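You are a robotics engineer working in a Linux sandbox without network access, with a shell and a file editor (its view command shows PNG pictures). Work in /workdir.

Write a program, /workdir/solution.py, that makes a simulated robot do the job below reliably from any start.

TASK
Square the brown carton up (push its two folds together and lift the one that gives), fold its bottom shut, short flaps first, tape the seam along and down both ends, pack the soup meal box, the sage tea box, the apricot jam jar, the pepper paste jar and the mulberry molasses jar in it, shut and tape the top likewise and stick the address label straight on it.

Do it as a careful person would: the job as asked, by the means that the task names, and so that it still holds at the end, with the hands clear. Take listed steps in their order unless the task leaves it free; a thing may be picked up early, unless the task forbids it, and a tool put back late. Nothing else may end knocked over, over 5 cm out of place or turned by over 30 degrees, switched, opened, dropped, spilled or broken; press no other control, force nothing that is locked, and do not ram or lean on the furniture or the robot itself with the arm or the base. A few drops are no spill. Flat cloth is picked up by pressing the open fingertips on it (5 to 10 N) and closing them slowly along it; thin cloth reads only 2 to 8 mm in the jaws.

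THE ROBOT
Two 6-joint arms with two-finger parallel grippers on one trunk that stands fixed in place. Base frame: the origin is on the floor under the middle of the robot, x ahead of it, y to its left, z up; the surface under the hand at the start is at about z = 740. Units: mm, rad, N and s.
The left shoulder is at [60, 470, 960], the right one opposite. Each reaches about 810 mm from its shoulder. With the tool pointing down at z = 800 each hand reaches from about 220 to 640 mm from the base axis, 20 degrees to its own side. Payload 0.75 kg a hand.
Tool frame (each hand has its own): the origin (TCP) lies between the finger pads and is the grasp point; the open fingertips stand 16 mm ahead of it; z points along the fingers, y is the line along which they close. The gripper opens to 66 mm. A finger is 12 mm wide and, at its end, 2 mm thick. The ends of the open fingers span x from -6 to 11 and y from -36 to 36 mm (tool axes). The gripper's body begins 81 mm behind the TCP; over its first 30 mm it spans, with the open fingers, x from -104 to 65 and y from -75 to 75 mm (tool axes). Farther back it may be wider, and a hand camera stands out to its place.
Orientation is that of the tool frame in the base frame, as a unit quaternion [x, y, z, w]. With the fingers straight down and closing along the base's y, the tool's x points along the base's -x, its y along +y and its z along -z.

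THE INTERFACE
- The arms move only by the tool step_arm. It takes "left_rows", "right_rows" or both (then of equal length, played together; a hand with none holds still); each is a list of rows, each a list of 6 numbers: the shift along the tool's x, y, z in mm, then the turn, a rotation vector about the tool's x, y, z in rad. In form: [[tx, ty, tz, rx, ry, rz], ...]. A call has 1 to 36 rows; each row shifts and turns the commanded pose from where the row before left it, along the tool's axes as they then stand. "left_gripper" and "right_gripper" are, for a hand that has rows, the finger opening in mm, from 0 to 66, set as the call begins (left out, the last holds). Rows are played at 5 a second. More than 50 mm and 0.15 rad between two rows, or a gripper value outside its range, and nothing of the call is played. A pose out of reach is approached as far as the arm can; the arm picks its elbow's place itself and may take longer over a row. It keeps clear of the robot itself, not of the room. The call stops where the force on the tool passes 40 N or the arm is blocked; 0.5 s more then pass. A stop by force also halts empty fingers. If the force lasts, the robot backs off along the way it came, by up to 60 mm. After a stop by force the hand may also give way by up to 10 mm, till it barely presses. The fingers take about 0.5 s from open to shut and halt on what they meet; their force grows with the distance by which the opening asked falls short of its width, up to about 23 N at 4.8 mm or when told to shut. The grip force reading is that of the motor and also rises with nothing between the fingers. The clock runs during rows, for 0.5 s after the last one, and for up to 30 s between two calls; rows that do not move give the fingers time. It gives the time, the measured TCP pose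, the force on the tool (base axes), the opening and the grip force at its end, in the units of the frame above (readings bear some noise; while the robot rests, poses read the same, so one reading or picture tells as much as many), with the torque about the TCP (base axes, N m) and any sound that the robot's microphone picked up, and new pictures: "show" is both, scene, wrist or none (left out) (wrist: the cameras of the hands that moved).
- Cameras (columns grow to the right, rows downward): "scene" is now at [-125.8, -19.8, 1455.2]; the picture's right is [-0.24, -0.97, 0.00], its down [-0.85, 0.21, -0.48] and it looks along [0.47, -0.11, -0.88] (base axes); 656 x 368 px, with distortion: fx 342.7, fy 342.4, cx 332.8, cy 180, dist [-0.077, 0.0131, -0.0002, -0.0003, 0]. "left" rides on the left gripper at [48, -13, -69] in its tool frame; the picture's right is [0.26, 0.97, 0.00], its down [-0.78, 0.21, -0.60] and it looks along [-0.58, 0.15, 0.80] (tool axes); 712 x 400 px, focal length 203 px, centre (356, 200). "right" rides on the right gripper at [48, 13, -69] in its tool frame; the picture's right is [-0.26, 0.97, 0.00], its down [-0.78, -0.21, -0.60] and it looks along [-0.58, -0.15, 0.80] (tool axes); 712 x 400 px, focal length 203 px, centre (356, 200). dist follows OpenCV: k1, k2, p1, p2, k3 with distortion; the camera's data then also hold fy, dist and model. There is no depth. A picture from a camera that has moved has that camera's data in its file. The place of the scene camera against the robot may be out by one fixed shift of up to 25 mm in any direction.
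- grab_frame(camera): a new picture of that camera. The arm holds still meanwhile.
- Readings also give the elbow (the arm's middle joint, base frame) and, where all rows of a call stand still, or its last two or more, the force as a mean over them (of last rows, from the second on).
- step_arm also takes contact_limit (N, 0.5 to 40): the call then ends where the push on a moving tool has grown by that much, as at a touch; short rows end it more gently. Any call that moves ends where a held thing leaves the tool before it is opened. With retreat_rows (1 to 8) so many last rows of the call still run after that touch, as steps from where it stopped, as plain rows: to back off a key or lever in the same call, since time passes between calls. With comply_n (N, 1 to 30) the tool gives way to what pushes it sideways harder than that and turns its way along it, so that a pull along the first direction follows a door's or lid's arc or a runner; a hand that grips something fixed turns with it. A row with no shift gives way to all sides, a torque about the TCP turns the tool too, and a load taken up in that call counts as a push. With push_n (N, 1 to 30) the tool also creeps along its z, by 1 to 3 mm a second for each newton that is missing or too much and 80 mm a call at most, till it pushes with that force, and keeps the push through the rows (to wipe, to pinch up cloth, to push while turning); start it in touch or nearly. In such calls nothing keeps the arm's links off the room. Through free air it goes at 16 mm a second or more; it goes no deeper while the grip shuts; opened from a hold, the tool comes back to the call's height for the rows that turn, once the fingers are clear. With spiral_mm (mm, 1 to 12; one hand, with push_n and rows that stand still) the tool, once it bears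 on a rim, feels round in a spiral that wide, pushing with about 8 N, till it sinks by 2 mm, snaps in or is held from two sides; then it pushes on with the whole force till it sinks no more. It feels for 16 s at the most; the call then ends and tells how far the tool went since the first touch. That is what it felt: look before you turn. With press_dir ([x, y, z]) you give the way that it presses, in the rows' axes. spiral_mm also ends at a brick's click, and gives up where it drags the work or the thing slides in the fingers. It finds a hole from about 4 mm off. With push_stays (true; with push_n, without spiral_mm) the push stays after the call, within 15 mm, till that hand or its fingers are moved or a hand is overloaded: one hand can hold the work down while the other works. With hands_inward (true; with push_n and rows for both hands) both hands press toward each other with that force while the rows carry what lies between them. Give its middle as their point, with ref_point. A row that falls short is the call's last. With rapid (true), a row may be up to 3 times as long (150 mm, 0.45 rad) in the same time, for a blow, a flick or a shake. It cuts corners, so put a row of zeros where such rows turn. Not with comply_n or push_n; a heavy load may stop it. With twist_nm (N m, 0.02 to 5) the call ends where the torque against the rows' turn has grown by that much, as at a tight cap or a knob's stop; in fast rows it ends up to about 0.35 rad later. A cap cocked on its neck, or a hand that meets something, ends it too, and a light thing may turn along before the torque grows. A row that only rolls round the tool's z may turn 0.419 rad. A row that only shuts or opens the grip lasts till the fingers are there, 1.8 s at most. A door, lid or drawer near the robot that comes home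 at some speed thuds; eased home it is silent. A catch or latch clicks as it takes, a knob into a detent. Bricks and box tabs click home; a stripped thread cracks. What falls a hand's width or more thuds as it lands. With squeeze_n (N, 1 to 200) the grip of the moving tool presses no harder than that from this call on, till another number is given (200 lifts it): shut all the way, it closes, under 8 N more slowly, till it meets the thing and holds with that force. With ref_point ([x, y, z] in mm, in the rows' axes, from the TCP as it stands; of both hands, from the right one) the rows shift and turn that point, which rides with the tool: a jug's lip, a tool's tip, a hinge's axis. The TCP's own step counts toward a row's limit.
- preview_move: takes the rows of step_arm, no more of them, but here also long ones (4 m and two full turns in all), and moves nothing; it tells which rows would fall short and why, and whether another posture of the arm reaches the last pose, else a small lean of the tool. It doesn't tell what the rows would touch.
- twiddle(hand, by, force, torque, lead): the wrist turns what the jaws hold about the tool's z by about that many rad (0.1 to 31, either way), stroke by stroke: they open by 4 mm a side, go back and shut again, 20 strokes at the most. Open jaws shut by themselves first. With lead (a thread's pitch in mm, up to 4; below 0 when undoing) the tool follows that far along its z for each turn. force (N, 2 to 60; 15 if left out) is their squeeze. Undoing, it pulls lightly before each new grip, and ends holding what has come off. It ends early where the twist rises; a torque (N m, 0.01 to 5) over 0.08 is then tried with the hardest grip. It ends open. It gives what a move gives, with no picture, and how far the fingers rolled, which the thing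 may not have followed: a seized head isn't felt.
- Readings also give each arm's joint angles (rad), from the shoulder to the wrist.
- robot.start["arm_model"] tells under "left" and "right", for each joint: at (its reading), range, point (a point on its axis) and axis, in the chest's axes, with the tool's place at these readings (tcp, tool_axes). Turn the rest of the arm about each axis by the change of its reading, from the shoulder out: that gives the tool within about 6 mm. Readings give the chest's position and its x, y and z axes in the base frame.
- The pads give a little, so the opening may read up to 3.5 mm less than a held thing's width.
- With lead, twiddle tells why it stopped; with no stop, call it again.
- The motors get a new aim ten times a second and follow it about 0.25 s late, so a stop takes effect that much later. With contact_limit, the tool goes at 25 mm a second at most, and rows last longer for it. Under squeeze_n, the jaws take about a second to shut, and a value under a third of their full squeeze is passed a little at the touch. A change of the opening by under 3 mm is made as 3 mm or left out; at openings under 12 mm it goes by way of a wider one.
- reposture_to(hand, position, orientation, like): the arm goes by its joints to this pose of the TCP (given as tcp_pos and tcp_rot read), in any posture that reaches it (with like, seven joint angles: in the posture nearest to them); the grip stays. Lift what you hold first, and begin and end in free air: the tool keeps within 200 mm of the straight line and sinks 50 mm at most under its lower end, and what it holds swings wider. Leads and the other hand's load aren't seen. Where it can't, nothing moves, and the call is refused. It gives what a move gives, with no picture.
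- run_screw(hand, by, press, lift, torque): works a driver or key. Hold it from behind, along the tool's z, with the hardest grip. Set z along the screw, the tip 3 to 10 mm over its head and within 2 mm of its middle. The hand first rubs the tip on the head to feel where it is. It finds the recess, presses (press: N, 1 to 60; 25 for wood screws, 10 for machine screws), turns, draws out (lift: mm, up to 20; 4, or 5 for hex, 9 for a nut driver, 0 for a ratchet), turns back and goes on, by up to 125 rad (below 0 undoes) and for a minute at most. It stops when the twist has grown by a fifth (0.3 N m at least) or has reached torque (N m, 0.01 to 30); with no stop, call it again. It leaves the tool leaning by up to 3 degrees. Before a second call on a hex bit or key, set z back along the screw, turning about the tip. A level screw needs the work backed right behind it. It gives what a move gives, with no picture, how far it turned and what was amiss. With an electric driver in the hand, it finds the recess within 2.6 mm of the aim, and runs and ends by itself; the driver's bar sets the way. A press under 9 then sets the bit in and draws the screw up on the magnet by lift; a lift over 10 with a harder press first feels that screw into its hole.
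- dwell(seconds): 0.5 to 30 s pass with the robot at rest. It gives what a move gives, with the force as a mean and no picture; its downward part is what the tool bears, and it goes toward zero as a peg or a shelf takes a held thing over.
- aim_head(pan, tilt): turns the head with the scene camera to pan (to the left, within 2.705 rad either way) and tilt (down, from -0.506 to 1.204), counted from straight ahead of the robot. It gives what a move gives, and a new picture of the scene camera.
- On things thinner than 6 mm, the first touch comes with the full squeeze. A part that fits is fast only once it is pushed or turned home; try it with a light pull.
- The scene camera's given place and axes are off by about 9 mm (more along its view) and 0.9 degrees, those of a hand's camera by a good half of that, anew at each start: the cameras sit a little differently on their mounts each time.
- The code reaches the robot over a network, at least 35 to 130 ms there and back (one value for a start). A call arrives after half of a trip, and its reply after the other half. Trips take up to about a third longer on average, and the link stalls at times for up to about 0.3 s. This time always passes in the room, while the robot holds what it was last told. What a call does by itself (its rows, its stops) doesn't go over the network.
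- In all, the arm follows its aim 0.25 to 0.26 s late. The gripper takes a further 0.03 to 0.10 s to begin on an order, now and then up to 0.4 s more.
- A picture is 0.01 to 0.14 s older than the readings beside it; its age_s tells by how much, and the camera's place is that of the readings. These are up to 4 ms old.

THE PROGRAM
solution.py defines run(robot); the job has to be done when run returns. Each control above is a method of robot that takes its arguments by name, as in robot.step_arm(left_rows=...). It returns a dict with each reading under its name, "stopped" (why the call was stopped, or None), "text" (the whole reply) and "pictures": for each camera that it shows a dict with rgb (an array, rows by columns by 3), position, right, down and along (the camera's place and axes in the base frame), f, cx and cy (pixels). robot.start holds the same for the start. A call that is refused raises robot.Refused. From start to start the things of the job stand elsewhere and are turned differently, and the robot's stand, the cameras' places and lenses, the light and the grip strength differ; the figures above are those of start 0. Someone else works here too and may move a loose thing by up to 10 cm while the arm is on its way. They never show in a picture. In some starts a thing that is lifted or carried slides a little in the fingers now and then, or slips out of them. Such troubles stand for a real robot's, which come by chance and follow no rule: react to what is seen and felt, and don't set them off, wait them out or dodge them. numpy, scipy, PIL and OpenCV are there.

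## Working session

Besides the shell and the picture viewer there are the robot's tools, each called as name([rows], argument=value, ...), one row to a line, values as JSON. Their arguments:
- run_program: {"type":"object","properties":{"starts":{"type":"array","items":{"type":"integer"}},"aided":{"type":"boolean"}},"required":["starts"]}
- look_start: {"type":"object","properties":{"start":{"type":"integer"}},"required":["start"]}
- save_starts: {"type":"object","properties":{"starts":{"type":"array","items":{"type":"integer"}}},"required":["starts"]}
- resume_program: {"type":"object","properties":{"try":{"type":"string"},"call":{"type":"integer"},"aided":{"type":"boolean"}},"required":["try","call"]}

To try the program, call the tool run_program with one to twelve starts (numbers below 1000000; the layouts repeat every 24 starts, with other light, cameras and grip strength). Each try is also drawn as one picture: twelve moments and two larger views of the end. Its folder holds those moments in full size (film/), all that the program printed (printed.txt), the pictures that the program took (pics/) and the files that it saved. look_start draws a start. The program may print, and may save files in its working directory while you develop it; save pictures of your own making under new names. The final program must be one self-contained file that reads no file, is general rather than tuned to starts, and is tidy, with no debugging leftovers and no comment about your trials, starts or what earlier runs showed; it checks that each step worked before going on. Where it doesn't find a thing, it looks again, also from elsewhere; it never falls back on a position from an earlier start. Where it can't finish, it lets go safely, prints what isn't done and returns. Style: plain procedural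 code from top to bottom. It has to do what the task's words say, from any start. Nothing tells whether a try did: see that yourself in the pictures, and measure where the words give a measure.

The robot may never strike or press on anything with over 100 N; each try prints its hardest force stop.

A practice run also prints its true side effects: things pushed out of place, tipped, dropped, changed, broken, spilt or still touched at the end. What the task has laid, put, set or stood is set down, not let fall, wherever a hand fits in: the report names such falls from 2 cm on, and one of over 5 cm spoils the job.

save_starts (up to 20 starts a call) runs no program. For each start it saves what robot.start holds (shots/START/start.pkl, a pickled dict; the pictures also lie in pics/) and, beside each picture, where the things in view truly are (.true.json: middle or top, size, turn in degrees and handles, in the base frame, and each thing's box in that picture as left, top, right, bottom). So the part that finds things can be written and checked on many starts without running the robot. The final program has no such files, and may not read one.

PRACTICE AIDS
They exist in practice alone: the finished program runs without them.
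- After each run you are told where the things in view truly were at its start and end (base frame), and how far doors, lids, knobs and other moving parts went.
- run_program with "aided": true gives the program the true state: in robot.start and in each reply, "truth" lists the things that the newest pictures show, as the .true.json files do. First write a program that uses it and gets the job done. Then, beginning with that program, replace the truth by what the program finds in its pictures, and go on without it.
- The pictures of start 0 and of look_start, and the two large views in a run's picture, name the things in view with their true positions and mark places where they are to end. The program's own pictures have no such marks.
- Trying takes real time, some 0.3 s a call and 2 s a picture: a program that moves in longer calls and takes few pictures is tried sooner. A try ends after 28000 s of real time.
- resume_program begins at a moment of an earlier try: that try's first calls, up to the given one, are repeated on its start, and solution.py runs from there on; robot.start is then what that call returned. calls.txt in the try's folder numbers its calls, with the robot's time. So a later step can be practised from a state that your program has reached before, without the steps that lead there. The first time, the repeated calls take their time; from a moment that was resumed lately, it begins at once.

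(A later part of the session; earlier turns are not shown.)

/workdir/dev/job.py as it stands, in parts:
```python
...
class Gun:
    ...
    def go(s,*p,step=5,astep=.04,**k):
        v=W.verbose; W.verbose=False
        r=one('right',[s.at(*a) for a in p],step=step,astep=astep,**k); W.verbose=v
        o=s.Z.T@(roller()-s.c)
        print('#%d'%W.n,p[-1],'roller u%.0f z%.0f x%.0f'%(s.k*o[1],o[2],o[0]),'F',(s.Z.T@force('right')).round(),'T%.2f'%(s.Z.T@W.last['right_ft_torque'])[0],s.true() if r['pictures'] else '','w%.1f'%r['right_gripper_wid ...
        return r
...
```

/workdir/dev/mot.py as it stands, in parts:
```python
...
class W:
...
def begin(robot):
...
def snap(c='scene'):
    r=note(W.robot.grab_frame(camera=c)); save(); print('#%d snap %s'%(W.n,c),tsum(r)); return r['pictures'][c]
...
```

```bash
cd /workdir; cat dev/kin.py dev/mot.py dev/job.py dev/vis.py
```

```text
import numpy as np
from scipy.spatial.transform import Rotation as Rot
np.set_printoptions(precision=1, suppress=True, linewidth=200)
SIDE={'left':1,'right':-1}
UPPER,FORE,HAND,CRANK=305.9,300.0,199.7,0.1974
LIM=np.array([[-3.054,3.054],[-1.815,1.2217],[0.035,3.106],[-3.054,3.054],[-1.832,2.199],[-3.054,3.054]])
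def V(*a): return np.array(a,float)
def unit(v): v=np.asarray(v,float); return v/np.linalg.norm(v)
def rx(a): c,s=np.cos(a),np.sin(a); return np.array([[1,0,0],[0,c,-s],[0,s,c]])
def ry(a): c,s=np.cos(a),np.sin(a); return np.array([[c,0,s],[0,1,0],[-s,0,c]])
def rz(a): c,s=np.cos(a),np.sin(a); return np.array([[c,-s,0],[s,c,0],[0,0,1]])
def shoulder(h): return V(60,470*SIDE[h],960)
def fk(h,q,full=False):
    s=-SIDE[h]
    A=rz(s*q[0]); e=shoulder(h)+A@ry(q[1]+CRANK)@V(0,0,UPPER)
    B=A@ry(q[1]+q[2]); w=e+B@V(0,0,FORE)
    R=B@rz(s*q[3])@ry(q[4])@rz(s*q[5])
    p=w+R[:,2]*HAND
    return (p,R,e,w) if full else (p,R)
def ik(h,p,R,near=None):
    s=-SIDE[h]
    w=p-R[:,2]*HAND-shoulder(h); d=np.linalg.norm(w)
    if d>UPPER+FORE-1 or d<60: return None
    az=np.arctan2(w[1],w[0])
    up=np.arctan2(np.hypot(w[0],w[1]),w[2])-np.arccos((UPPER**2+d*d-FORE**2)/(2*UPPER*d))
    bend=np.pi-np.arccos((UPPER**2+FORE**2-d*d)/(2*UPPER*FORE))
    q2=up-CRANK; q3=bend+CRANK
    M=(rz(az)@ry(q2+q3)).T@R
    b=np.arccos(np.clip(M[2,2],-1,1)); a=np.arctan2(M[1,2],M[0,2]); c=np.arctan2(M[2,1],-M[2,0])
    wrap=lambda x:(x+np.pi)%(2*np.pi)-np.pi
    sols=[V(s*az,q2,q3,s*a,b,s*c),V(s*az,q2,q3,s*wrap(a+np.pi),-b,s*wrap(c+np.pi))]
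    if near is None: return sols[0]
    return min(sols,key=lambda q:np.abs(q-near).sum())
def margin(q):
    return -1 if q is None else min((q-LIM[:,0]).min(),(LIM[:,1]-q).min())
def aim(z,x):
    z=unit(z); x=unit(x-np.dot(x,z)*z); return np.column_stack([x,np.cross(z,x),z])
DOWN=np.array([[-1,0,0],[0,1,0],[0,0,-1.]])
def ori(yaw=0,pitch=0,roll=0):
    """yaw about vertical; pitch: fingers lean out along yaw; roll about the tool z"""
    return rz(np.radians(yaw))@ry(-np.radians(pitch))@DOWN@rz(np.radians(roll))
from kin import *
import cv2, re, pickle, glob, os, json
class W:
    dry=False; nogun=True; robot=None; last=None; n=0; cmd={}; verbose=True; truth={}; memo={}
def meas(h,r=None):
    r=r or W.last
    return V(*r[h+'_tcp_pos']), Rot.from_quat(r[h+'_tcp_rot']).as_matrix()
def joints(h): return np.delete(np.array(W.last[h+'_joint angles']),2)
def force(h): return V(*W.last[h+'_ft_force'])
def note(r):
    W.n+=1
    if 'time_s' in r: W.last=r
    for t in r.get('truth') or []: W.truth[t['name']]=t
    for c,p in (r.get('pictures') or {}).items():
        os.makedirs('im',exist_ok=True)
        cv2.imwrite(f'im/{W.n:03d}{c[0]}.png',p['rgb'][:,:,::-1])
        d={k:(v.tolist() if hasattr(v,'tolist') else v) for k,v in p.items() if k!='rgb'}
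        json.dump(d,open(f'im/{W.n:03d}{c[0]}.json','w'))
        json.dump(dict(truth=r.get('truth'),read={k:v for k,v in W.last.items() if k not in('pictures','truth','text','arm_model')}),open(f'im/{W.n:03d}.true','w'))
    return r
def save():
    os.makedirs('st',exist_ok=True)
    pickle.dump(dict(n=W.n,cmd=W.cmd,truth=W.truth,memo=W.memo,t=W.last['time_s']),open(f'st/{W.n:04d}.pkl','wb'))
def begin(robot):
    W.robot=robot; W.last=robot.start; W.n=-1; note(robot.start)
    W.cmd={h:meas(h) for h in SIDE}
    if robot.start['time_s']>0:
        best=None
        for f in sorted(glob.glob('/workdir/runs/*/st/*.pkl'),reverse=True):
            s=pickle.load(open(f,'rb'))
            if abs(s['t']-robot.start['time_s'])<0.26 and all(np.linalg.norm(s['cmd'][h][0]-meas(h)[0])<60 for h in SIDE): best=s; print('resumed from',f); break
        if best: W.n=best['n']; W.cmd=best['cmd']; W.truth=best['truth']; W.memo=best['memo']; note(robot.start); W.n-=1
def between(a,b,t):
    return a[0]+(b[0]-a[0])*t, a[1]@Rot.from_rotvec(Rot.from_matrix(a[1].T@b[1]).as_rotvec()*t).as_matrix()
def gap(a,b): return np.linalg.norm(a[0]-b[0]), np.linalg.norm(Rot.from_matrix(a[1].T@b[1]).as_rotvec())
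def row(a,b): return [float(x) for x in np.r_[a[1].T@(b[0]-a[0]),Rot.from_matrix(a[1].T@b[1]).as_rotvec()]]
def tsum(r=None):
    out=[]
    for t in (r or W.last).get('truth') or []:
        n=t['name'].replace('brown carton','C')
        if 'moves' in t: out.append(n[2:].replace('bottom flap','B').replace('top flap','T').replace(' ','')+'=%d'%t['now'])
        elif n=='C': out.append('C%s y%d t%d'%([int(x) for x in t['centre']],t['yaw'],t['tilt']))
        elif 'gun' in n: out.append('gun%s y%d t%d'%([int(x) for x in t['centre']],t['yaw'],t['tilt']))
    return ' '.join(sorted(o for o in out if not o.endswith('=0') and not (o.startswith('gun') and W.nogun)))
def move(left=None,right=None,step=40,astep=0.13,hold=0,tag='',**kw):
    """left/right: a pose or a list of poses (equal length if both)"""
    ways={h:([w] if isinstance(w,tuple) else list(w)) for h,w in (('left',left),('right',right)) if w is not None}
    path={h:[W.cmd[h]] for h in ways}
    for k in range(max(len(w) for w in ways.values())):
        ends={h:(V(*w[min(k,len(w)-1)][0]),w[min(k,len(w)-1)][1]) for h,w in ways.items()}
        n=int(max(1,*[np.ceil(max(g[0]/step,g[1]/astep)-1e-6) for g in [gap(path[h][-1],ends[h]) for h in ways]]))
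        for h in ways:
            a=path[h][-1]; path[h]+=[between(a,ends[h],(i+1)/n) for i in range(n)]
    for h in ways:
        path[h]+=[path[h][-1]]*hold
        q=joints(h); worst=9
        for P in path[h]:
            q2=ik(h,*P,near=q); worst=min(worst,margin(q2)); q=q if q2 is None else q2
        if worst<0.02: raise RuntimeError('reach %s %.2f %s'%(h,worst,[None if (q:=ik(h,*P)) is None else q.round(2).tolist() for P in path[h][::max(1,len(path[h])//4)]]))
    N=len(next(iter(path.values())))-1
    show=kw.pop('show',None)
    for i in range(0,N,36):
        j=min(N,i+36)
        a={h+'_rows':[row(path[h][k],path[h][k+1]) for k in range(i,j)] for h in ways}
        if show and j==N: a['show']=show
        r=note(W.robot.step_arm(**a,**kw))
        for h in ways: W.cmd[h]=path[h][j]
        odd=[l for l in r['text'].split('\n') if l.split(':')[0].split('_')[0] not in ('left','right','time','chest position','chest axes','head pan, tilt') and 'joints allow' not in l]
        if W.verbose:
            s=''
            for h in ways:
                p,R=meas(h); s+=' %s %s e%s %s F%s w%.0f'%(h[0],p.round().astype(int),(p-W.cmd[h][0]).round().astype(int),np.degrees(Rot.from_matrix(R@W.cmd[h][1].T).as_rotvec()).round().astype(int),force(h).round().astype(int),r[h+'_gripper_width'])
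            print('#%d %s%s'%(W.n,tag,s),*[o.replace('the force on the tool changed by as much as was asked; the commanded pose now lies on the row','').replace("'s line, as far along as the tool got",'touch') for o in odd],tsum() if r['pictures'] else '')
        if r['stopped'] and "on the row's line" in r['text']:
            k=i+int(re.search(r'in row (\d+)',r['text']).group(1))
            for h in ways:
                a,b=path[h][k-1],path[h][k]; d=b[0]-a[0]
                t=(meas(h)[0]-a[0]).dot(d)/d.dot(d) if d.dot(d)>1e-6 else 1
                W.cmd[h]=(a[0]+d*t,between(a,b,np.clip(t,0,1))[1])
        elif r['stopped'] or 'push_n' in kw or 'comply_n' in kw:
            for h in ways: W.cmd[h]=meas(h)
        save()
        if r['stopped']: break
    return r
def one(h,way,**kw):
    if 'grip' in kw: kw[h+'_gripper']=kw.pop('grip')
    return move(**{h:way},**kw)
def shift(h,d,**kw): return one(h,(W.cmd[h][0]+V(*d),W.cmd[h][1]),**kw)
def grip(h,w,hold=3,**kw): return one(h,W.cmd[h],grip=w,hold=hold,**kw)
def snap(c='scene'):
    r=note(W.robot.grab_frame(camera=c)); save(); print('#%d snap %s'%(W.n,c),tsum(r)); return r['pictures'][c]
def head(pan,tilt):
    r=note(W.robot.aim_head(pan=pan,tilt=tilt)); save(); print('#%d head'%W.n,tsum(r)); return r['pictures']['scene']
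def wait(s):
    r=note(W.robot.dwell(seconds=s)); save(); return r
def repose(h,P,like=None):
    a={} if like is None else dict(like=[float(x) for x in np.insert(like,2,0)])
    r=note(W.robot.reposture_to(hand=h,position=[float(x) for x in P[0]],orientation=[float(x) for x in Rot.from_matrix(P[1]).as_quat()],**a))
    W.cmd[h]=(V(*P[0]),P[1]); save(); print('#%d repose'%W.n,h,meas(h)[0]-P[0],r['stopped'],joints(h).round(2).tolist()); return r
def campose(h,eye,target,up=(0,0,1)):
    """tool pose which puts the hand camera at eye, looking at target, picture upside down"""
    s=-SIDE[h]
    along=unit(V(-0.58,-0.15*s,0.80)); right=unit(V(-0.26*s,0.97,0)); right=unit(right-along*right.dot(along)); C=np.column_stack([right,np.cross(along,right),along])
    a=unit(V(*target)-V(*eye)); d=unit(V(*up)-a*a.dot(up)); Wd=np.column_stack([np.cross(d,a),d,a])
    R=Wd@C.T
    return V(*eye)-R@V(48,13*s,-69),R
def tip(p,R,t=(0,0,16)): return (V(*p)-R@V(*t),R)
def gun_truth():
    """gun frame at the roller's centre, in the tool, from the truth"""
    t=W.truth['red tape gun']; p,R=meas('right')
    hc=R.T@(V(*t['handles'][0])-p); d=unit(R.T@(V(*t['centre'])-V(*t['handles'][0])))
    y=V(0,1,0); z=unit(np.cross(d,y)); n=np.cross(z,d); a=np.arctan2(17,90.7)
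    x=d*np.cos(a)-n*np.sin(a); G=np.column_stack([x,np.cross(z,x),z])
    return hc+G@V(232,-33.5,0),G
def gunpose(roller,lean,yaw=0):
    o,G=W.memo['gun']
    Gw=rz(np.radians(yaw))@rx(np.radians(lean))@np.column_stack([V(0,0,-1),V(0,1,0),V(1,0,0)])
    R=Gw@G.T
    return V(*roller)-R@o,R
def roller():
    p,R=meas('right'); return p+R@W.memo['gun'][0]
def T(n): return W.truth[n]
def C(n): return V(*W.truth[n]['centre'])
def settle(h,P,tol=1.5,n=3,**kw):
    """go to P and work off the arm's lag"""
    one(h,P,**kw)
    for i in range(n):
        e=P[0]-meas(h)[0]
        if np.abs(e).max()<tol: break
        one(h,(W.cmd[h][0]+e,P[1]))
def reachori(h,p,yaw,least=0):
    """the most upright tool at p with closing axis across yaw, leaning away from the shoulder"""
    out=unit((p-shoulder(h))*V(1,1,0))
    for lean in range(least,70,2):
        R=Rot.from_rotvec(np.cross(V(0,0,-1),out)*np.radians(lean)).as_matrix()@ori(yaw)
        if np.linalg.norm(p-R[:,2]*HAND-shoulder(h))<585: return R
def squeeze_ori(h,beta,phi,flip=False):
    """fingers toward the carton's end wall (beta off the vertical), turned about y by phi; camera on the low side"""
    s=SIDE[h]
    R=ori(-90*s,beta,180 if flip else 0)
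    return ry(-np.radians(phi))@R

def cframe():
    t=T('brown carton'); return V(*t['centre']),rz(np.radians(t['yaw']+90))
def turned(P,o,R): return o+R@(P[0]-o),R@P[1]
def touch(h,d,limit=6,step=2.5):
    """go along d till the tool meets something; it should come from a move in the same direction"""
    r=shift(h,d,step=step,contact_limit=limit)
    return bool(r['stopped'])
def jpath(h,P,n=24):
    """poses on the way to P with the wrist turned joint by joint and the TCP on a straight line"""
    a=W.cmd[h]; q0=ik(h,*a,near=joints(h)); q1=ik(h,*P)
    if q1 is None: raise RuntimeError('jpath: out of reach %s %.0f'%(P[0],np.linalg.norm(P[0]-P[1][:,2]*HAND-shoulder(h))))
    out=[]
    for t in np.linspace(0,1,n+1)[1:]:
        p,R=fk(h,q0+(q1-q0)*t); out.append((p,R))
    out[-1]=P
    return out

def natural(h,p,pitch,roll=0):
    """tool in the arm's own plane"""
    d=V(*p)-shoulder(h); return ori(np.degrees(np.arctan2(d[1],d[0])),pitch,roll)
from mot import *
def shiftgood(n,to,z,fix=(0,0),yaw=None):
    c=C(n); p=V(c[0],c[1],z)
    if yaw is None: yaw=-60 if 'jar' in n else (T(n)['yaw']+90+150)%180-150
    R=reachori('left',p+V(0,0,60),yaw)
    one('left',[(p+V(0,0,110),R),(p+V(0,0,60),R)],grip=66)
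    e=meas('left')[0]-W.cmd['left'][0]
    shift('left',[-e[0]+fix[0],-e[1]+fix[1],-25],step=10,show='wrist')
    shift('left',[0,0,-35],step=12,show='wrist')
    grip('left',0,hold=4)
    shift('left',[0,0,90],step=25)
    q=V(*to,z+2)
    one('left',[(q+V(0,0,90),R),(q+V(0,0,20),R)])
    one('left',(q-V(0,0,3),R),step=8)
    grip('left',66)
    shift('left',[0,0,100])
def drag(to):
    c,Z=cframe(); R=ori(90,0); p=c+Z@V(0,-60,0); d=V(*to,c[2])-c
    one('right',[tip([*p[:2],900],R),tip([*p[:2],766],R)],grip=66)
    touch('right',V(0,0,-35)); shift('right',[0,0,-4])
    shift('right',d,step=12)
    shift('right',[0,0,100],show='scene')
def theta():
    for t in W.last['truth']:
        if t['name'] in('brown carton left wall','brown carton right wall'): return t['now']
    for t in W.last['truth']:
        if t['name']=='brown carton back wall': return 180-t['now']
def square(slide=60):
    c,Z=cframe(); c[2]=740
    RL=Z@ori(-90,37,-90); RR=Z@ori(90,36)
    L=c+Z@V(-14,110,0); Rr=c+Z@V(-6,-260,0)
    move(left=tip(L+V(0,25,90),RL),right=tip(Rr+V(0,-25,90),RR),left_gripper=0,right_gripper=46)
    move(left=tip(L+V(0,14,18),RL),right=tip(Rr+V(0,-22,18),RR),step=15)
    touch('left',V(0,0,-35)),touch('right',V(0,0,-35))
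    move(left=(W.cmd['left'][0]+Z@V(-6,-22,-3),RL),right=(W.cmd['right'][0]+Z@V(0,26,0),RR),step=5)
    z0=meas('right')[0][2]
    shift('right',[0,0,26],step=6)
    shift('right',Z@V(0,20,0),step=4,show='scene')
    p=meas('right')[0]; p0=V(W.cmd['right'][0][0],p[1]-3,z0); od=W.cmd['right'][0][1]-p[1]; l0=W.cmd['left'][0]
    def at(a,o=0,dz=0,s=0):
        t=np.radians(a); return p0+Z@V(0,150*(1-np.cos(t))+o-s*slide,150*np.sin(t)-5+dz),RR
    one('right',[at(20,od*0.7),at(35,od*0.4)],step=8,show='scene')
    move(right=[at(50,6,0,.2),at(65,3,0,.5),at(75,2,0,.8),at(83,2,-2,1)],left=[(l0+Z@V(4,-s*slide,2),RL) for s in(.2,.5,.8,1)],step=8,show='both')
    shift('left',Z@V(0,25,8),step=8); shift('left',Z@V(-20,110,110),show='scene')
    one('right',at(90,3,-2,1),step=5,show='both')
    top=V(W.cmd['right'][0][0],*meas('right')[0][1:])
    def over(a,dz=0):
        t=np.radians(a); return top+Z@V(0,-150*np.cos(t)+3,150*(np.sin(t)-1)+dz),RR
    one('right',[over(100,-4),over(110,-4),over(117,-4)],step=5,show='both')
    wait(10)
    one('right',[over(105,3),over(90,6)],step=5,show='scene')
    shift('right',Z@V(0,-50,30),show='scene')
    wait(3); snap()
def cstate():
    """centre and frame of the carton from the truth"""
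    l,r=C('brown carton left wall'),C('brown carton right wall')
    return (l+r)/2,unit(l-r)
def sq_pose(h,c,Z,beta,phi,half):
    R=Z@squeeze_ori(h,beta,phi,True)
    return tip(c+Z@V(0,SIDE[h]*half,0),R)
def both(c,Z,beta,phi,half): return {h:sq_pose(h,c,Z,beta,phi,half) for h in SIDE}
def bothway(lst,**kw): return move(left=[p['left'] for p in lst],right=[p['right'] for p in lst],**kw)
def cz(z=917):
    c,y=cstate(); c[2]=z
    return c,rz(np.radians((T('brown carton')['yaw']+90+90)%180-90))
def takegun(p0=15,p1=35):
    t=T('red tape gun'); G=rz(np.radians(10)); p=V(*t['handles'][0])+G@V(8,0,0); R=ori(10,p0)
    one('right',jpath('right',(p+V(0,0,170),R)),grip=66)
    one('right',(p+V(0,0,30),R))
    e=meas('right')[0]-W.cmd['right'][0]; p=p-e*V(1,1,0)
    one('right',(p-V(0,0,3),R),step=10)
    grip('right',0,hold=5)
    L=235
    one('right',[(p+G@V(L*(1-np.cos(t)),0,L*np.sin(t)+2),ori(10,p0+(p1-p0)*t/(np.pi/2))) for t in np.radians(np.arange(5,96,5))],step=15)
    shift('right',[0,0,150],step=20)
def sidehold(c,Z,along,across,z,yaw=-20,pitch=55): return tip(c+Z@V(across,along,z),Z@ori(yaw,pitch))
def cz(z=917):
    t=T('brown carton inside'); c=V(*t['top']); c[2]=z
    return c,rz(np.radians((t['yaw']+90+90)%180-90))
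class Gun:
    def __init__(s,flip,z=917):
        s.c,s.Z=cz(z); s.k=1 if flip else -1; s.yaw=np.degrees(np.arctan2(s.Z[1,0],s.Z[0,0]))+180*flip
    def at(s,u,z,lean,x=0): return gunpose(s.c+s.Z@V(x,s.k*u,z),lean,s.yaw)
    def go(s,*p,step=5,astep=.04,**k):
        v=W.verbose; W.verbose=False
        r=one('right',[s.at(*a) for a in p],step=step,astep=astep,**k); W.verbose=v
        o=s.Z.T@(roller()-s.c)
        print('#%d'%W.n,p[-1],'roller u%.0f z%.0f x%.0f'%(s.k*o[1],o[2],o[0]),'F',(s.Z.T@force('right')).round(),'T%.2f'%(s.Z.T@W.last['right_ft_torque'])[0],s.true() if r['pictures'] else '','w%.1f'%r['right_gripper_width'],[l for l in r['text'].split('\n') if 'heard' in l],r['stopped'] or '',tsum().split(' back')[0] if r['pictures'] else '')
        return r
    def true(s):
        if not any(t['name']=='red tape gun' for t in W.last['truth']): return ''
        o,G=gun_truth(); p,R=meas('right'); o=s.Z.T@(p+R@o-s.c); a=(s.Z.T@R@G)[:,0]
        return 'TRUE u%.0f z%.0f x%.0f lean%.0f side%.0f'%(s.k*o[1],o[2],o[0],np.degrees(np.arctan2(-s.k*a[1],-a[2])),np.degrees(a[0]))
import numpy as np, cv2, json
from kin import *
def load(f):
    c=json.load(open(f[:-4]+'.json')); c={k:(np.array(v,float) if isinstance(v,list) else v) for k,v in c.items()}
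    c['rgb']=cv2.imread(f)[:,:,::-1].copy(); return c
def axes(c): return np.column_stack([c['right'],c['down'],c['along']])
def proj(c,P):
    Q=(np.asarray(P,float)-c['position'])@axes(c); x=Q[...,0]/Q[...,2]; y=Q[...,1]/Q[...,2]
    if 'dist' in c:
        k1,k2,p1,p2,k3=c['dist'][:5]; r=x*x+y*y; g=1+r*(k1+r*(k2+r*k3))
        x,y=x*g+2*p1*x*y+p2*(r+2*x*x), y*g+p1*(r+2*y*y)+2*p2*x*y
    return np.stack([c['f']*x+c['cx'],c.get('fy',c['f'])*y+c['cy']],-1)
def ray(c,uv):
    uv=np.asarray(uv,float); x0=(uv[...,0]-c['cx'])/c['f']; y0=(uv[...,1]-c['cy'])/c.get('fy',c['f']); x,y=x0,y0
    if 'dist' in c:
        k1,k2,p1,p2,k3=c['dist'][:5]
        for _ in range(12):
            r=x*x+y*y; g=1+r*(k1+r*(k2+r*k3))
            x,y=(x0-2*p1*x*y-p2*(r+2*x*x))/g,(y0-p1*(r+2*y*y)-2*p2*x*y)/g
    return np.stack([x,y,np.ones_like(x)],-1)@axes(c).T
def onz(c,uv,z):
    d=ray(c,uv); return c['position']+d*((z-c['position'][2])/d[...,2])[...,None]
def rect(c,o,ex,ey,xr,yr,res=0.5,grid=20):
    X,Y=np.meshgrid(np.arange(xr[0],xr[1],res),np.arange(yr[1],yr[0],-res))
    uv=proj(c,V(*o)+X[...,None]*V(*ex)+Y[...,None]*V(*ey)).astype(np.float32)
    im=cv2.remap(c['rgb'],uv[...,0]-0.5,uv[...,1]-0.5,cv2.INTER_CUBIC)[:,:,::-1].copy()
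    if grid:
        for x in range(int(np.ceil(xr[0]/grid))*grid,int(xr[1]),grid):
            for y in range(int(np.ceil(yr[0]/grid))*grid,int(yr[1]),grid):
                cv2.circle(im,(int((x-xr[0])/res),int((yr[1]-y)/res)),1,(255,255,0),-1)
            if x%(2*grid)==0: cv2.putText(im,str(x),(int((x-xr[0])/res)-8,12),0,0.35,(255,255,0),1)
        for y in range(int(np.ceil(yr[0]/grid))*grid,int(yr[1]),grid): cv2.putText(im,str(y),(0,int((yr[1]-y)/res)+4),0,0.35,(255,255,0),1)
    return im
```

resume_program(try="054_start0", call=120, aided=true)

```text
start 0: the program ran to its end; ended at 322 s after 11 calls; force stops 0; side effects: pc carton front bottom is still touched; pc gun is still touched; picture: runs/058_start0/film.png
truly, at the start (base frame, mm): brown carton middle [395.0, -225.0, 742.0], turned -90.0 degrees; soup meal box middle [424.0, 32.0, 754.0], turned -46.0 degrees; brown carton inside top [350.0, -225.0, 818.0], turned -90.0 degrees; sage tea box middle [385.0, 181.0, 753.0], turned 118.0 degrees; apricot jam jar middle [268.0, 204.0, 770.0], turned 156.0 degrees; pepper paste jar middle [531.0, 94.0, 770.0], turned 77.0 degrees; mulberry molasses jar middle [290.0, 120.0, 770.0], turned -90.0 degrees; address label middle [520.0, -15.0, 815.0], turned -90.0 degrees; brown carton left bottom flap middle [310.0, -190.0, 748.0], turned to 0.0 degrees (shut 90.0, open 0.0); brown carton left wall middle [395.0, -190.0, 748.0], turned to 2.0 degrees (shut 90.0, open 0.0); brown carton front bottom flap middle [306.0, -225.0, 742.0], turned to 0.0 degrees (shut 90.0, open 0.0); brown carton left top flap middle [480.0, -190.0, 748.0], turned to 0.0 degrees (shut 90.0, open 0.0); brown carton front top flap middle [484.0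, -225.0, 742.0], turned to 0.0 degrees (shut 90.0, open 0.0); label feeder middle [546.0, -15.0, 777.0], turned -90.0 degrees; brown carton back bottom flap middle [306.0, -375.0, 751.0], turned to 0.0 degrees (shut 90.0, open 0.0); brown carton back wall middle [395.0, -375.0, 751.0], turned to 178.0 degrees (shut 90.0, open 0.0)
truly, at the end (base frame, mm): brown carton middle [247.0, -167.0, 866.0], turned -108.0 degrees; soup meal box middle [447.0, 15.0, 754.0], turned -43.0 degrees; brown carton inside top [320.0, -191.0, 911.0], turned -108.0 degrees; sage tea box middle [385.0, 181.0, 753.0], turned 118.0 degrees; apricot jam jar middle [268.0, 204.0, 770.0], turned 156.0 degrees; pepper paste jar middle [531.0, 94.0, 770.0], turned 77.0 degrees; mulberry molasses jar middle [291.0, 307.0, 770.0], turned -91.0 degrees; address label middle [520.0, -15.0, 815.0], turned -90.0 degrees; brown carton front bottom flap middle [283.0, -179.0, 917.0], turned to 90.0 degrees (shut 90.0, open 0.0); brown carton left bottom flap middle [340.0, -124.0, 913.0], turned to 89.7 degrees (shut 90.0, open 0.0); brown carton back bottom flap middle [362.0, -212.0, 941.0], turned to 52.1 degrees (shut 90.0, open 0.0); brown carton right bottom flap middle [298.0, -265.0, 913.0], turned to 89.7 degrees (shut 90.0, open 0.0); brown carton left wall middle [354.0, -88.0, 866.0], turned to 87.4 degrees (shut 90.0, open 0.0); red tape gun middle [350.0, -44.0, 1064.0], turned 74.0 degrees; brown carton back wall middle [391.0, -221.0, 866.0], turned to 92.6 degrees (shut 90.0, open 0.0); brown carton front top flap middle [248.0, -168.0, 778.0], turned to 1.8 degrees (shut 90.0, open 0.0)
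truly, parts that move: brown carton left bottom flap turns from 90 (shut) to 0 (open) degrees: 0 at the start, 0 to 89.7 on the way, 89.7 at the end; brown carton left wall turns from 90 (shut) to 0 (open) degrees: 2 at the start, 2 to 89.7 on the way, 87.4 at the end; brown carton front bottom flap turns from 90 (shut) to 0 (open) degrees: 0 at the start, 0 to 90 on the way, 90 at the end; brown carton left top flap turns from 90 (shut) to 0 (open) degrees: 0 at the start, -1.2 to 0 on the way, -1.2 at the end; brown carton front top flap turns from 90 (shut) to 0 (open) degrees: 0 at the start, -0.2 to 1.8 on the way, 1.8 at the end; brown carton back bottom flap turns from 90 (shut) to 0 (open) degrees: 0 at the start, 0 to 60.5 on the way, 52.1 at the end; brown carton back wall turns from 90 (shut) to 0 (open) degrees: 178 at the start, 90.1 to 178 on the way, 92.6 at the end; brown carton right bottom flap turns from 90 (shut) to 0 (open) degrees: 87.8 at the start, 87.3 to 89.7 on the way, 89.7 at the end
resumed from /workdir/runs/054_start0/st/0058.pkl
#59  r [ 378 -378 1221] e[-2  2 -9] [-1  1  0] F[4 2 2] w22 
#60  r [ 396 -378 1174] e[-4  2 -6] [-1  1  0] F[ -5  -1 -10] w22 C[254, -144, 866] y-105 t90 backB=52 backwall=90 frontB=90 frontT=1 gun[410, -361, 1075] y-29 t89 leftB=89 rightB=89
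[ 62.4 -32.8 230.6] [[ 31.    0.1 -95.1]
 [ -0.2 100.    0. ]
 [ 95.1   0.2  31. ]]
#61 (-140, -33, 16) roller u-130 z-48 x-2 F [ -3. -11. -10.] T-0.11 TRUE u-132 z-48 x-6 lean14 side-0 w21.6 []  C[254, -144, 866] y-105 t90
#62 (-110, -30, 8) roller u-107 z-41 x-5 F [ -2.  -9. -10.] T0.62 TRUE u-124 z-41 x-9 lean11 side-1 w22.0 []  C[254, -144, 866] y-105 t90
#63 (-90, -30, 4) roller u-92 z-39 x-6 F [ -2.  -9. -12.] T1.02 TRUE u-123 z-41 x-10 lean11 side-1 w23.0 ['heard: rip']  C[254, -144, 866] y-105 t90
#64 (-78, -30, 2) roller u-84 z-38 x-5 F [ -2.  -8. -12.] T1.33 TRUE u-116 z-41 x-10 lean10 side-1 w23.0 []  C[253, -149, 866] y-106 t90
#65 (-68, -30, 2) roller u-75 z-47 x-6 F [ 2. 19.  2.] T1.06 TRUE u-108 z-50 x-10 lean9 side-1 w23.0 []  C[251, -157, 866] y-107 t90
#66 (-60, -30, 2) roller u-67 z-47 x-6 F [ 3. 18.  2.] T1.01 TRUE u-102 z-50 x-8 lean9 side0 w23.0 []  C[248, -164, 866] y-108 t90
#67 (-60, -15, 3) roller u-63 z-35 x-7 F [-0.  6. -8.] T1.09 TRUE u-96 z-38 x-9 lean9 side-0 w23.0 []  C[247, -167, 866] y-108 t90
#68 (-60, 0, 3) roller u-63 z-9 x-7 F [ -4.  -8. -13.] T0.88 TRUE u-96 z-11 x-9 lean10 side0 w23.0 ['heard: rip']  C[247, -167, 866] y-108 t90
#69 (-60, 12, 3) roller u-62 z4 x-7 F [ -3.  -9. -12.] T0.67 TRUE u-95 z2 x-10 lean10 side-0 w23.0 []  C[247, -167, 866] y-108 t90
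```

```bash
cd /workdir; cat m z; ./m 058 2 1 061s 063s 066s 069s
```

```text
#!/bin/bash
# m run cols scale names...
r=$(ls -d /workdir/runs/$1*|head -1); c=$2; s=$3; shift 3; f=""
for n in "$@"; do f="$f $(ls $r/im/$n.png)"; done
rm -f /workdir/tmp/m.png; python3 /workdir/mont.py /workdir/tmp/m.png $c $s $f
#!/usr/bin/env python3
# z run scale name:x,y,w,h ...  (wrist pictures are turned by 180 degrees first)
import sys,cv2,glob,numpy as np
d=glob.glob('/workdir/runs/%s*'%sys.argv[1])[0]; s=float(sys.argv[2]); ims=[]
for a in sys.argv[3:]:
    n,b=a.split(':'); x,y,w,h=map(int,b.split(','))
    im=cv2.imread(d+'/im/'+n+'.png')
    if n[-1]!='s': im=im[::-1,::-1]
    im=cv2.resize(im[y:y+h,x:x+w],None,fx=s,fy=s,interpolation=cv2.INTER_CUBIC); cv2.putText(im,n,(4,14),0,0.45,(0,255,255),1); ims.append(im)
H=max(i.shape[0] for i in ims)
cv2.imwrite('/workdir/tmp/m.png',np.hstack([np.pad(i,((0,H-i.shape[0]),(0,2),(0,0))) for i in ims]))
```

View /workdir/tmp/m.png

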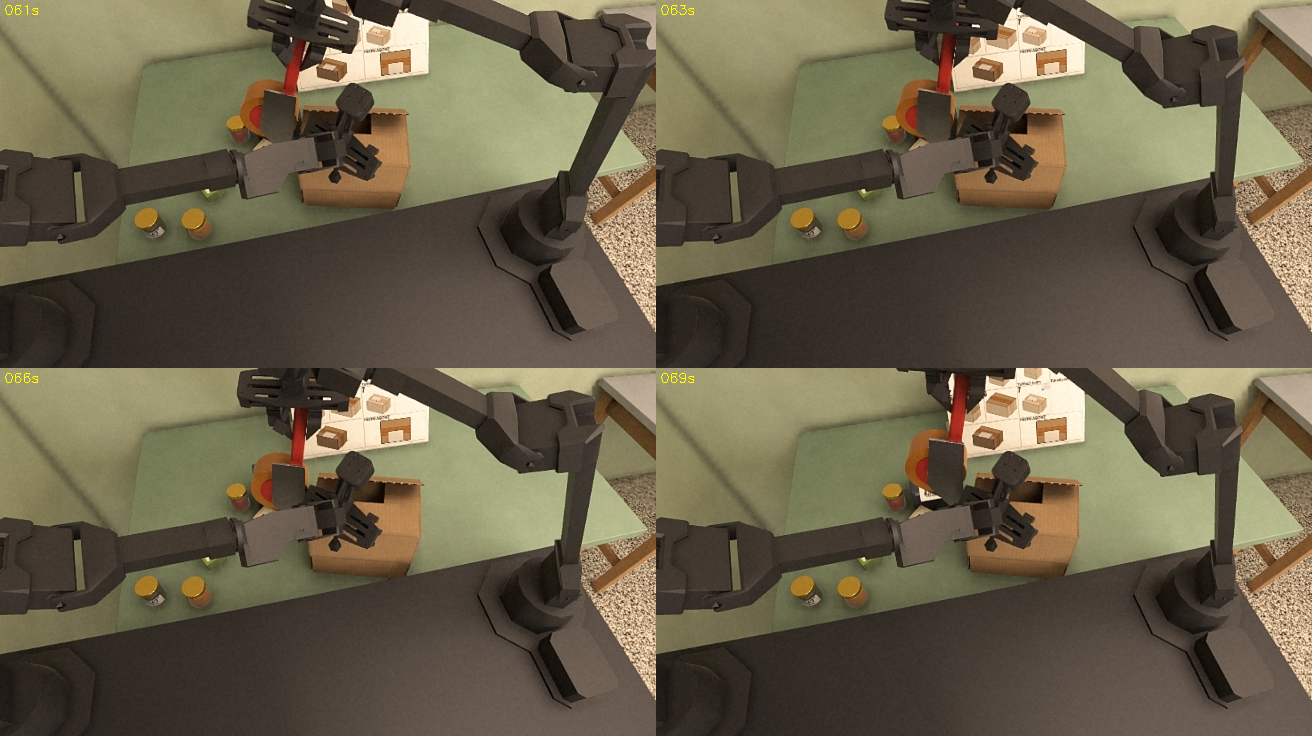

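```bash
cd /workdir; cat > solution.py <<'E'
import sys; sys.path.insert(0,'/workdir/dev')
from job import *
def run(robot):
    begin(robot); W.nogun=False
    snap()
    g=Gun(False); print(g.c,g.yaw)
    g.go((-118,30,12,8),(-124,72,14,20),show='scene')
    g.go((-100,74,14,22),show='scene')
    for z,x in ((55,20),(35,14),(22,8),(14,6)): g.go((-98,z,14,x),show='scene')
    for u in (-70,-40,-10,20,50,80): g.go((u,14,14+(u+100)/10,6),show='scene')
E
cat dry.py | head -40; python3 dry.py 058 69 | tail -15
```

```text
"""dry.py RUN N : kinematic dry run of solution.py from the saved state N of a run"""
import sys,glob,pickle,os,json; sys.path.insert(0,'/workdir/dev'); sys.path.insert(0,'/workdir')
import mot; from mot import *
run=glob.glob('/workdir/runs/%s*'%sys.argv[1])[0]; n=int(sys.argv[2])
st=pickle.load(open(run+'/st/%04d.pkl'%n,'rb'))
tr=sorted(f for f in glob.glob(run+'/im/*.true') if int(os.path.basename(f)[:3])<=n)[-1]
last=json.load(open(tr))['read']
class Fake:
    def __init__(s):
        s.P=dict(st['cmd']); s.q={h:np.delete(np.array(last[h+'_joint angles']),2) for h in SIDE}; s.start=s.read(); s.start['time_s']=st['t']
    def read(s):
        r=dict(time_s=1,text='',stopped=None,pictures={},truth=list(st['truth'].values()))
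        for h in SIDE:
            q=ik(h,*s.P[h],near=s.q[h]); s.q[h]=s.q[h] if q is None else q
            r.update({h+'_tcp_pos':s.P[h][0].tolist(),h+'_tcp_rot':Rot.from_matrix(s.P[h][1]).as_quat().tolist(),h+'_ft_force':[0,0,0],h+'_ft_torque':[0,0,0],h+'_gripper_width':0,h+'_joint angles':np.insert(s.q[h],2,0).tolist()})
        return r
    def step_arm(s,**k):
        for h in SIDE:
            for w in k.get(h+'_rows',[]):
                p,R=s.P[h]; s.P[h]=(p+R@V(*w[:3]),R@Rot.from_rotvec(w[3:]).as_matrix())
                q=ik(h,*s.P[h],near=s.q[h]); s.q[h]=s.q[h] if q is None else q
        return s.read()
    def grab_frame(s,camera): r=s.read(); r['pictures']={camera:dict(rgb=np.zeros((4,4,3),np.uint8))}; return r
    def aim_head(s,**k): return s.grab_frame('scene')
    def dwell(s,**k): return s.read()
    def reposture_to(s,hand,position,orientation,**k):
        s.P[hand]=(V(*position),Rot.from_quat(orientation).as_matrix()); s.q[hand]=ik(hand,*s.P[hand]); return s.read()
os.makedirs('/workdir/tmp/dry',exist_ok=True); os.chdir('/workdir/tmp/dry')
W.dry=True
import io,contextlib,solution
with contextlib.redirect_stdout(io.StringIO()) as o:
    try: solution.run(Fake()); err='dry run ok'
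    except Exception as e:
        import traceback; err=traceback.format_exc().split('\n'); err='\n'.join([l for l in err if 'solution.py' in l]+err[-2:])
print(err)
  File "/workdir/solution.py", line 7, in run
RuntimeError: reach right -1.00 [[1.07, 0.49, 0.5, -0.32, 2.0, 1.18], [1.04, 0.4, 0.63, -0.29, 1.88, 1.24], [1.02, 0.35, 0.67, -0.27, 1.83, 1.27], [1.01, 0.4, 0.53, -0.27, 1.9, 1.24], None]
```

```bash
cd /workdir; cat > solution.py <<'E'
import sys; sys.path.insert(0,'/workdir/dev')
from job import *
def run(robot):
    begin(robot); W.nogun=False
    snap()
    g=Gun(False); print(g.c,g.yaw)
    g.go((-118,30,14,8),(-126,72,28,20),show='scene')
    g.go((-100,74,28,22),show='scene')
    for z,x in ((55,20),(35,14),(22,8),(14,6)): g.go((-98,z,26,x),show='scene')
    for u in (-70,-40,-10,20,50,80): g.go((u,14,26+(u+100)/15,6),show='scene')
E
python3 dry.py 058 69 | tail -15; tail -3 runs/058*/calls.txt
```

```text
dry run ok
129 319.7 s step_arm
130 320.9 s step_arm
131 322.1 s step_arm
```

resume_program(try="058_start0", call=131, aided=true)

```text
start 0: the program ran to its end; ended at 347 s after 13 calls; force stops 0; side effects: pc carton front bottom is still touched; pc gun is still touched; picture: runs/059_start0/film.png
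truly, at the start (base frame, mm): brown carton middle [395.0, -225.0, 742.0], turned -90.0 degrees; soup meal box middle [424.0, 32.0, 754.0], turned -46.0 degrees; brown carton inside top [350.0, -225.0, 818.0], turned -90.0 degrees; sage tea box middle [385.0, 181.0, 753.0], turned 118.0 degrees; apricot jam jar middle [268.0, 204.0, 770.0], turned 156.0 degrees; pepper paste jar middle [531.0, 94.0, 770.0], turned 77.0 degrees; mulberry molasses jar middle [290.0, 120.0, 770.0], turned -90.0 degrees; address label middle [520.0, -15.0, 815.0], turned -90.0 degrees; brown carton left bottom flap middle [310.0, -190.0, 748.0], turned to 0.0 degrees (shut 90.0, open 0.0); brown carton left wall middle [395.0, -190.0, 748.0], turned to 2.0 degrees (shut 90.0, open 0.0); brown carton front bottom flap middle [306.0, -225.0, 742.0], turned to 0.0 degrees (shut 90.0, open 0.0); brown carton left top flap middle [480.0, -190.0, 748.0], turned to 0.0 degrees (shut 90.0, open 0.0); brown carton front top flap middle [484.0, -225.0, 742.0], turned to 0.0 degrees (shut 90.0, open 0.0); label feeder middle [546.0, -15.0, 777.0], turned -90.0 degrees; brown carton back bottom flap middle [306.0, -375.0, 751.0], turned to 0.0 degrees (shut 90.0, open 0.0); brown carton back wall middle [395.0, -375.0, 751.0], turned to 178.0 degrees (shut 90.0, open 0.0)
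truly, at the end (base frame, mm): brown carton middle [247.0, -167.0, 866.0], turned -108.0 degrees; soup meal box middle [447.0, 15.0, 754.0], turned -43.0 degrees; brown carton inside top [320.0, -191.0, 911.0], turned -108.0 degrees; sage tea box middle [385.0, 181.0, 753.0], turned 118.0 degrees; apricot jam jar middle [268.0, 204.0, 770.0], turned 156.0 degrees; pepper paste jar middle [531.0, 94.0, 770.0], turned 77.0 degrees; mulberry molasses jar middle [291.0, 307.0, 770.0], turned -91.0 degrees; address label middle [520.0, -15.0, 815.0], turned -90.0 degrees; brown carton front bottom flap middle [284.0, -179.0, 917.0], turned to 90.3 degrees (shut 90.0, open 0.0); brown carton left bottom flap middle [341.0, -124.0, 913.0], turned to 89.9 degrees (shut 90.0, open 0.0); brown carton back bottom flap middle [355.0, -209.0, 917.0], turned to 89.5 degrees (shut 90.0, open 0.0); brown carton right bottom flap middle [298.0, -265.0, 913.0], turned to 89.9 degrees (shut 90.0, open 0.0); red tape gun middle [288.0, -312.0, 1072.0], turned 70.0 degrees; brown carton back wall middle [391.0, -221.0, 866.0], turned to 92.6 degrees (shut 90.0, open 0.0); brown carton right wall middle [285.0, -301.0, 866.0], turned to 87.4 degrees (shut 90.0, open 0.0); brown carton front top flap middle [248.0, -168.0, 778.0], turned to 1.5 degrees (shut 90.0, open 0.0)
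truly, parts that move: brown carton left bottom flap turns from 90 (shut) to 0 (open) degrees: 0 at the start, 0 to 90 on the way, 89.9 at the end; brown carton left wall turns from 90 (shut) to 0 (open) degrees: 2 at the start, 2 to 2 on the way, 2 at the end; brown carton front bottom flap turns from 90 (shut) to 0 (open) degrees: 0 at the start, 0 to 90.3 on the way, 90.3 at the end; brown carton left top flap turns from 90 (shut) to 0 (open) degrees: 0 at the start, -1.2 to 0 on the way, -1.1 at the end; brown carton front top flap turns from 90 (shut) to 0 (open) degrees: 0 at the start, -0.2 to 1.8 on the way, 1.5 at the end; brown carton back bottom flap turns from 90 (shut) to 0 (open) degrees: 0 at the start, 0 to 89.5 on the way, 89.5 at the end; brown carton back wall turns from 90 (shut) to 0 (open) degrees: 178 at the start, 90.1 to 178 on the way, 92.6 at the end; brown carton right bottom flap turns from 90 (shut) to 0 (open) degrees: 87.8 at the start, 87.3 to 90 on the way, 89.9 at the end
resumed from /workdir/runs/058_start0/st/0069.pkl
#70 snap scene C[247, -167, 866] y-108 t90 backB=52 backwall=92 frontB=90 frontT=1 gun[350, -44, 1064] y74 t89 leftB=89 leftT=-1 rightB=89
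[ 320. -191.  917.] -18.0
#71 (-126, 72, 28, 20) roller u-120 z52 x16 F [1. 8. 2.] T-0.41 TRUE u-126 z51 x14 lean27 side-0 w21.6 []  C[247, -167, 866] y-108 t90
#72 (-100, 74, 28, 22) roller u-99 z60 x13 F [1. 8. 2.] T-0.07 TRUE u-104 z58 x12 lean27 side-0 w21.6 []  C[247, -167, 866] y-108 t90
#73 (-98, 55, 26, 20) roller u-97 z47 x15 F [1. 3. 0.] T0.19 TRUE u-104 z45 x5 lean26 side-2 w22.0 []  C[247, -167, 866] y-108 t90
#74 (-98, 35, 26, 14) roller u-96 z25 x11 F [2. 7. 3.] T0.14 TRUE u-104 z25 x-2 lean26 side-3 w22.0 []  C[247, -167, 866] y-108 t90
#75 (-98, 22, 26, 8) roller u-96 z17 x10 F [3. 6. 4.] T0.16 TRUE u-104 z16 x-3 lean27 side-2 w22.0 ['heard: rip']  C[247, -167, 866] y-108 t90
#76 (-98, 14, 26, 6) roller u-97 z16 x10 F [2. 4. 7.] T0.13 TRUE u-104 z16 x-2 lean28 side-1 w22.0 []  C[247, -167, 866] y-108 t90
#77 (-70, 14, 28.0, 6) roller u-69 z11 x2 F [0. 4. 4.] T0.05 TRUE u-88 z16 x-2 lean32 side-0 w22.3 []  C[247, -167, 866] y-108 t90
#78 (-40, 14, 30.0, 6) roller u-38 z10 x4 F [1. 5. 2.] T0.24 TRUE u-59 z17 x1 lean34 side-0 w22.3 ['heard: rip']  C[247, -167, 866] y-108 t90
#79 (-10, 14, 32.0, 6) roller u-10 z11 x4 F [1. 5. 3.] T0.33 TRUE u-29 z17 x2 lean36 side-0 w22.3 []  C[247, -167, 866] y-108 t90
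#80 (20, 14, 34.0, 6) roller u21 z14 x5 F [1. 4. 3.] T0.22 TRUE u12 z16 x5 lean36 side0 w22.0 ['heard: snap, rip']  C[247, -167, 866] y-108 t90
#81 (50, 14, 36.0, 6) roller u49 z14 x5 F [0. 3. 4.] T0.08 TRUE u41 z17 x6 lean38 side1 w22.0 ['heard: rip']  C[247, -167, 866] y-108 t90
#82 (80, 14, 38.0, 6) roller u82 z15 x6 F [2. 2. 3.] T0.10 TRUE u76 z16 x10 lean40 side1 w22.0 ['heard: rip']  C[247, -167, 866] y-108 t90
```

```bash
cd /workdir; cat > solution.py <<'E'
import sys; sys.path.insert(0,'/workdir/dev')
from job import *
def run(robot):
    begin(robot); W.nogun=False
    g=Gun(False); print(g.c,g.yaw)
    for p in ((100,6,42,2),(120,8,46,2),(136,6,50,2),(132,-5,52,2),(115,-8,52,2),(100,-8,52,2),(90,-8,52,2),(90,-20,52,2),(90,-32,52,2),(95,-32,44,2),(100,-32,36,2),(105,-32,28,2),(110,-32,20,2)): g.go(p,show='scene')
E
python3 dry.py 059 82 | tail -15; tail -1 runs/059*/calls.txt
```

```text
dry run ok
144 347.0 s step_arm
```

resume_program(try="059_start0", call=144, aided=true)

```text
start 0: the program ran to its end; ended at 368 s after 13 calls; force stops 0; side effects: pc carton front bottom is still touched; pc gun is still touched; picture: runs/060_start0/film.png
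truly, at the start (base frame, mm): brown carton middle [395.0, -225.0, 742.0], turned -90.0 degrees; soup meal box middle [424.0, 32.0, 754.0], turned -46.0 degrees; brown carton inside top [350.0, -225.0, 818.0], turned -90.0 degrees; sage tea box middle [385.0, 181.0, 753.0], turned 118.0 degrees; apricot jam jar middle [268.0, 204.0, 770.0], turned 156.0 degrees; pepper paste jar middle [531.0, 94.0, 770.0], turned 77.0 degrees; mulberry molasses jar middle [290.0, 120.0, 770.0], turned -90.0 degrees; address label middle [520.0, -15.0, 815.0], turned -90.0 degrees; brown carton left bottom flap middle [310.0, -190.0, 748.0], turned to 0.0 degrees (shut 90.0, open 0.0); brown carton left wall middle [395.0, -190.0, 748.0], turned to 2.0 degrees (shut 90.0, open 0.0); brown carton front bottom flap middle [306.0, -225.0, 742.0], turned to 0.0 degrees (shut 90.0, open 0.0); brown carton left top flap middle [480.0, -190.0, 748.0], turned to 0.0 degrees (shut 90.0, open 0.0); brown carton front top flap middle [484.0, -225.0, 742.0], turned to 0.0 degrees (shut 90.0, open 0.0); label feeder middle [546.0, -15.0, 777.0], turned -90.0 degrees; brown carton back bottom flap middle [306.0, -375.0, 751.0], turned to 0.0 degrees (shut 90.0, open 0.0); brown carton back wall middle [395.0, -375.0, 751.0], turned to 178.0 degrees (shut 90.0, open 0.0)
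truly, at the end (base frame, mm): brown carton middle [251.0, -162.0, 866.0], turned -107.0 degrees; soup meal box middle [447.0, 15.0, 754.0], turned -43.0 degrees; brown carton inside top [325.0, -184.0, 911.0], turned -107.0 degrees; sage tea box middle [385.0, 181.0, 753.0], turned 118.0 degrees; apricot jam jar middle [268.0, 204.0, 770.0], turned 156.0 degrees; pepper paste jar middle [531.0, 94.0, 770.0], turned 77.0 degrees; mulberry molasses jar middle [291.0, 307.0, 770.0], turned -91.0 degrees; address label middle [520.0, -15.0, 815.0], turned -90.0 degrees; brown carton front bottom flap middle [288.0, -173.0, 917.0], turned to 90.2 degrees (shut 90.0, open 0.0); brown carton left bottom flap middle [344.0, -116.0, 913.0], turned to 89.9 degrees (shut 90.0, open 0.0); brown carton back bottom flap middle [360.0, -202.0, 917.0], turned to 89.4 degrees (shut 90.0, open 0.0); brown carton right bottom flap middle [304.0, -258.0, 913.0], turned to 89.9 degrees (shut 90.0, open 0.0); red tape gun middle [286.0, -317.0, 1018.0], turned 65.0 degrees; brown carton back wall middle [397.0, -212.0, 866.0], turned to 92.5 degrees (shut 90.0, open 0.0); brown carton right wall middle [292.0, -295.0, 866.0], turned to 87.5 degrees (shut 90.0, open 0.0); brown carton front top flap middle [251.0, -162.0, 778.0], turned to -0.1 degrees (shut 90.0, open 0.0)
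truly, parts that move: brown carton left bottom flap turns from 90 (shut) to 0 (open) degrees: 0 at the start, 0 to 90 on the way, 89.9 at the end; brown carton left wall turns from 90 (shut) to 0 (open) degrees: 2 at the start, 2 to 87.5 on the way, 87.5 at the end; brown carton front bottom flap turns from 90 (shut) to 0 (open) degrees: 0 at the start, 0 to 90.3 on the way, 90.2 at the end; brown carton left top flap turns from 90 (shut) to 0 (open) degrees: 0 at the start, 0 to 0 on the way, 0 at the end; brown carton front top flap turns from 90 (shut) to 0 (open) degrees: 0 at the start, -0.1 to 1.8 on the way, -0.1 at the end; brown carton back bottom flap turns from 90 (shut) to 0 (open) degrees: 0 at the start, 0 to 89.5 on the way, 89.4 at the end; brown carton back wall turns from 90 (shut) to 0 (open) degrees: 178 at the start, 92.5 to 178 on the way, 92.5 at the end; brown carton right bottom flap turns from 90 (shut) to 0 (open) degrees: 89.7 at the start, 89.7 to 90 on the way, 89.9 at the end
resumed from /workdir/runs/059_start0/st/0082.pkl
[ 320. -191.  917.] -18.0
#83 (100, 6, 42, 2) roller u99 z8 x2 F [2. 2. 3.] T0.24 TRUE u86 z16 x10 lean47 side2 w22.3 ['heard: rip']  C[247, -167, 866] y-108 t90
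#84 (120, 8, 46, 2) roller u119 z8 x2 F [1. 1. 3.] T0.22 TRUE u107 z15 x10 lean50 side2 w22.3 ['heard: rip']  C[247, -167, 866] y-108 t90
#85 (136, 6, 50, 2) roller u139 z2 x-0 F [ 2.  0. -1.] T-0.37 TRUE u162 z-19 x7 lean43 side2 w23.0 []  C[247, -167, 866] y-108 t90
#86 (132, -5, 52, 2) roller u135 z-8 x0 F [ 1.  1. -0.] T-0.35 TRUE u156 z-30 x8 lean45 side2 w23.0 []  C[247, -167, 866] y-108 t90
#87 (115, -8, 52, 2) roller u121 z-13 x-0 F [-0. -3. -2.] T-0.47 TRUE u144 z-35 x5 lean45 side1 w23.0 []  C[247, -167, 866] y-108 t90
#88 (100, -8, 52, 2) roller u110 z-17 x1 F [-1. -5. -2.] T-0.99 TRUE u134 z-39 x8 lean44 side2 w23.0 []  C[247, -167, 866] y-108 t90
#89 (90, -8, 52, 2) roller u105 z-21 x2 F [-1. -9. -2.] T-1.58 TRUE u129 z-43 x11 lean43 side3 w23.4 ['heard: rip']  C[248, -165, 866] y-107 t90
#90 (90, -20, 52, 2) roller u103 z-31 x3 F [-0. -7. -0.] T-1.38 TRUE u128 z-54 x10 lean43 side2 w23.4 []  C[249, -164, 866] y-107 t90
#91 (90, -32, 52, 2) roller u102 z-42 x4 F [-1. -6. -1.] T-1.35 TRUE u127 z-64 x11 lean43 side3 w23.4 []  C[249, -164, 866] y-107 t90
#92 (95, -32, 44, 2) roller u104 z-43 x-1 F [-1. -6. -4.] T-0.69 TRUE u128 z-60 x5 lean37 side1 w23.0 ['heard: snap']  C[250, -162, 866] y-107 t90
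#93 (100, -32, 36, 2) roller u113 z-45 x0 F [-1. -7. -4.] T-0.63 TRUE u135 z-57 x7 lean29 side1 w23.0 []  C[250, -162, 866] y-107 t90
#94 (105, -32, 28, 2) roller u121 z-44 x4 F [-2. -8. -3.] T-0.83 TRUE u143 z-52 x9 lean21 side2 w23.0 []  C[251, -162, 866] y-107 t90
#95 (110, -32, 20, 2) roller u127 z-40 x7 F [-1. -8. -2.] T-0.77 TRUE u150 z-44 x12 lean13 side3 w23.0 []  C[251, -162, 866] y-107 t90
```

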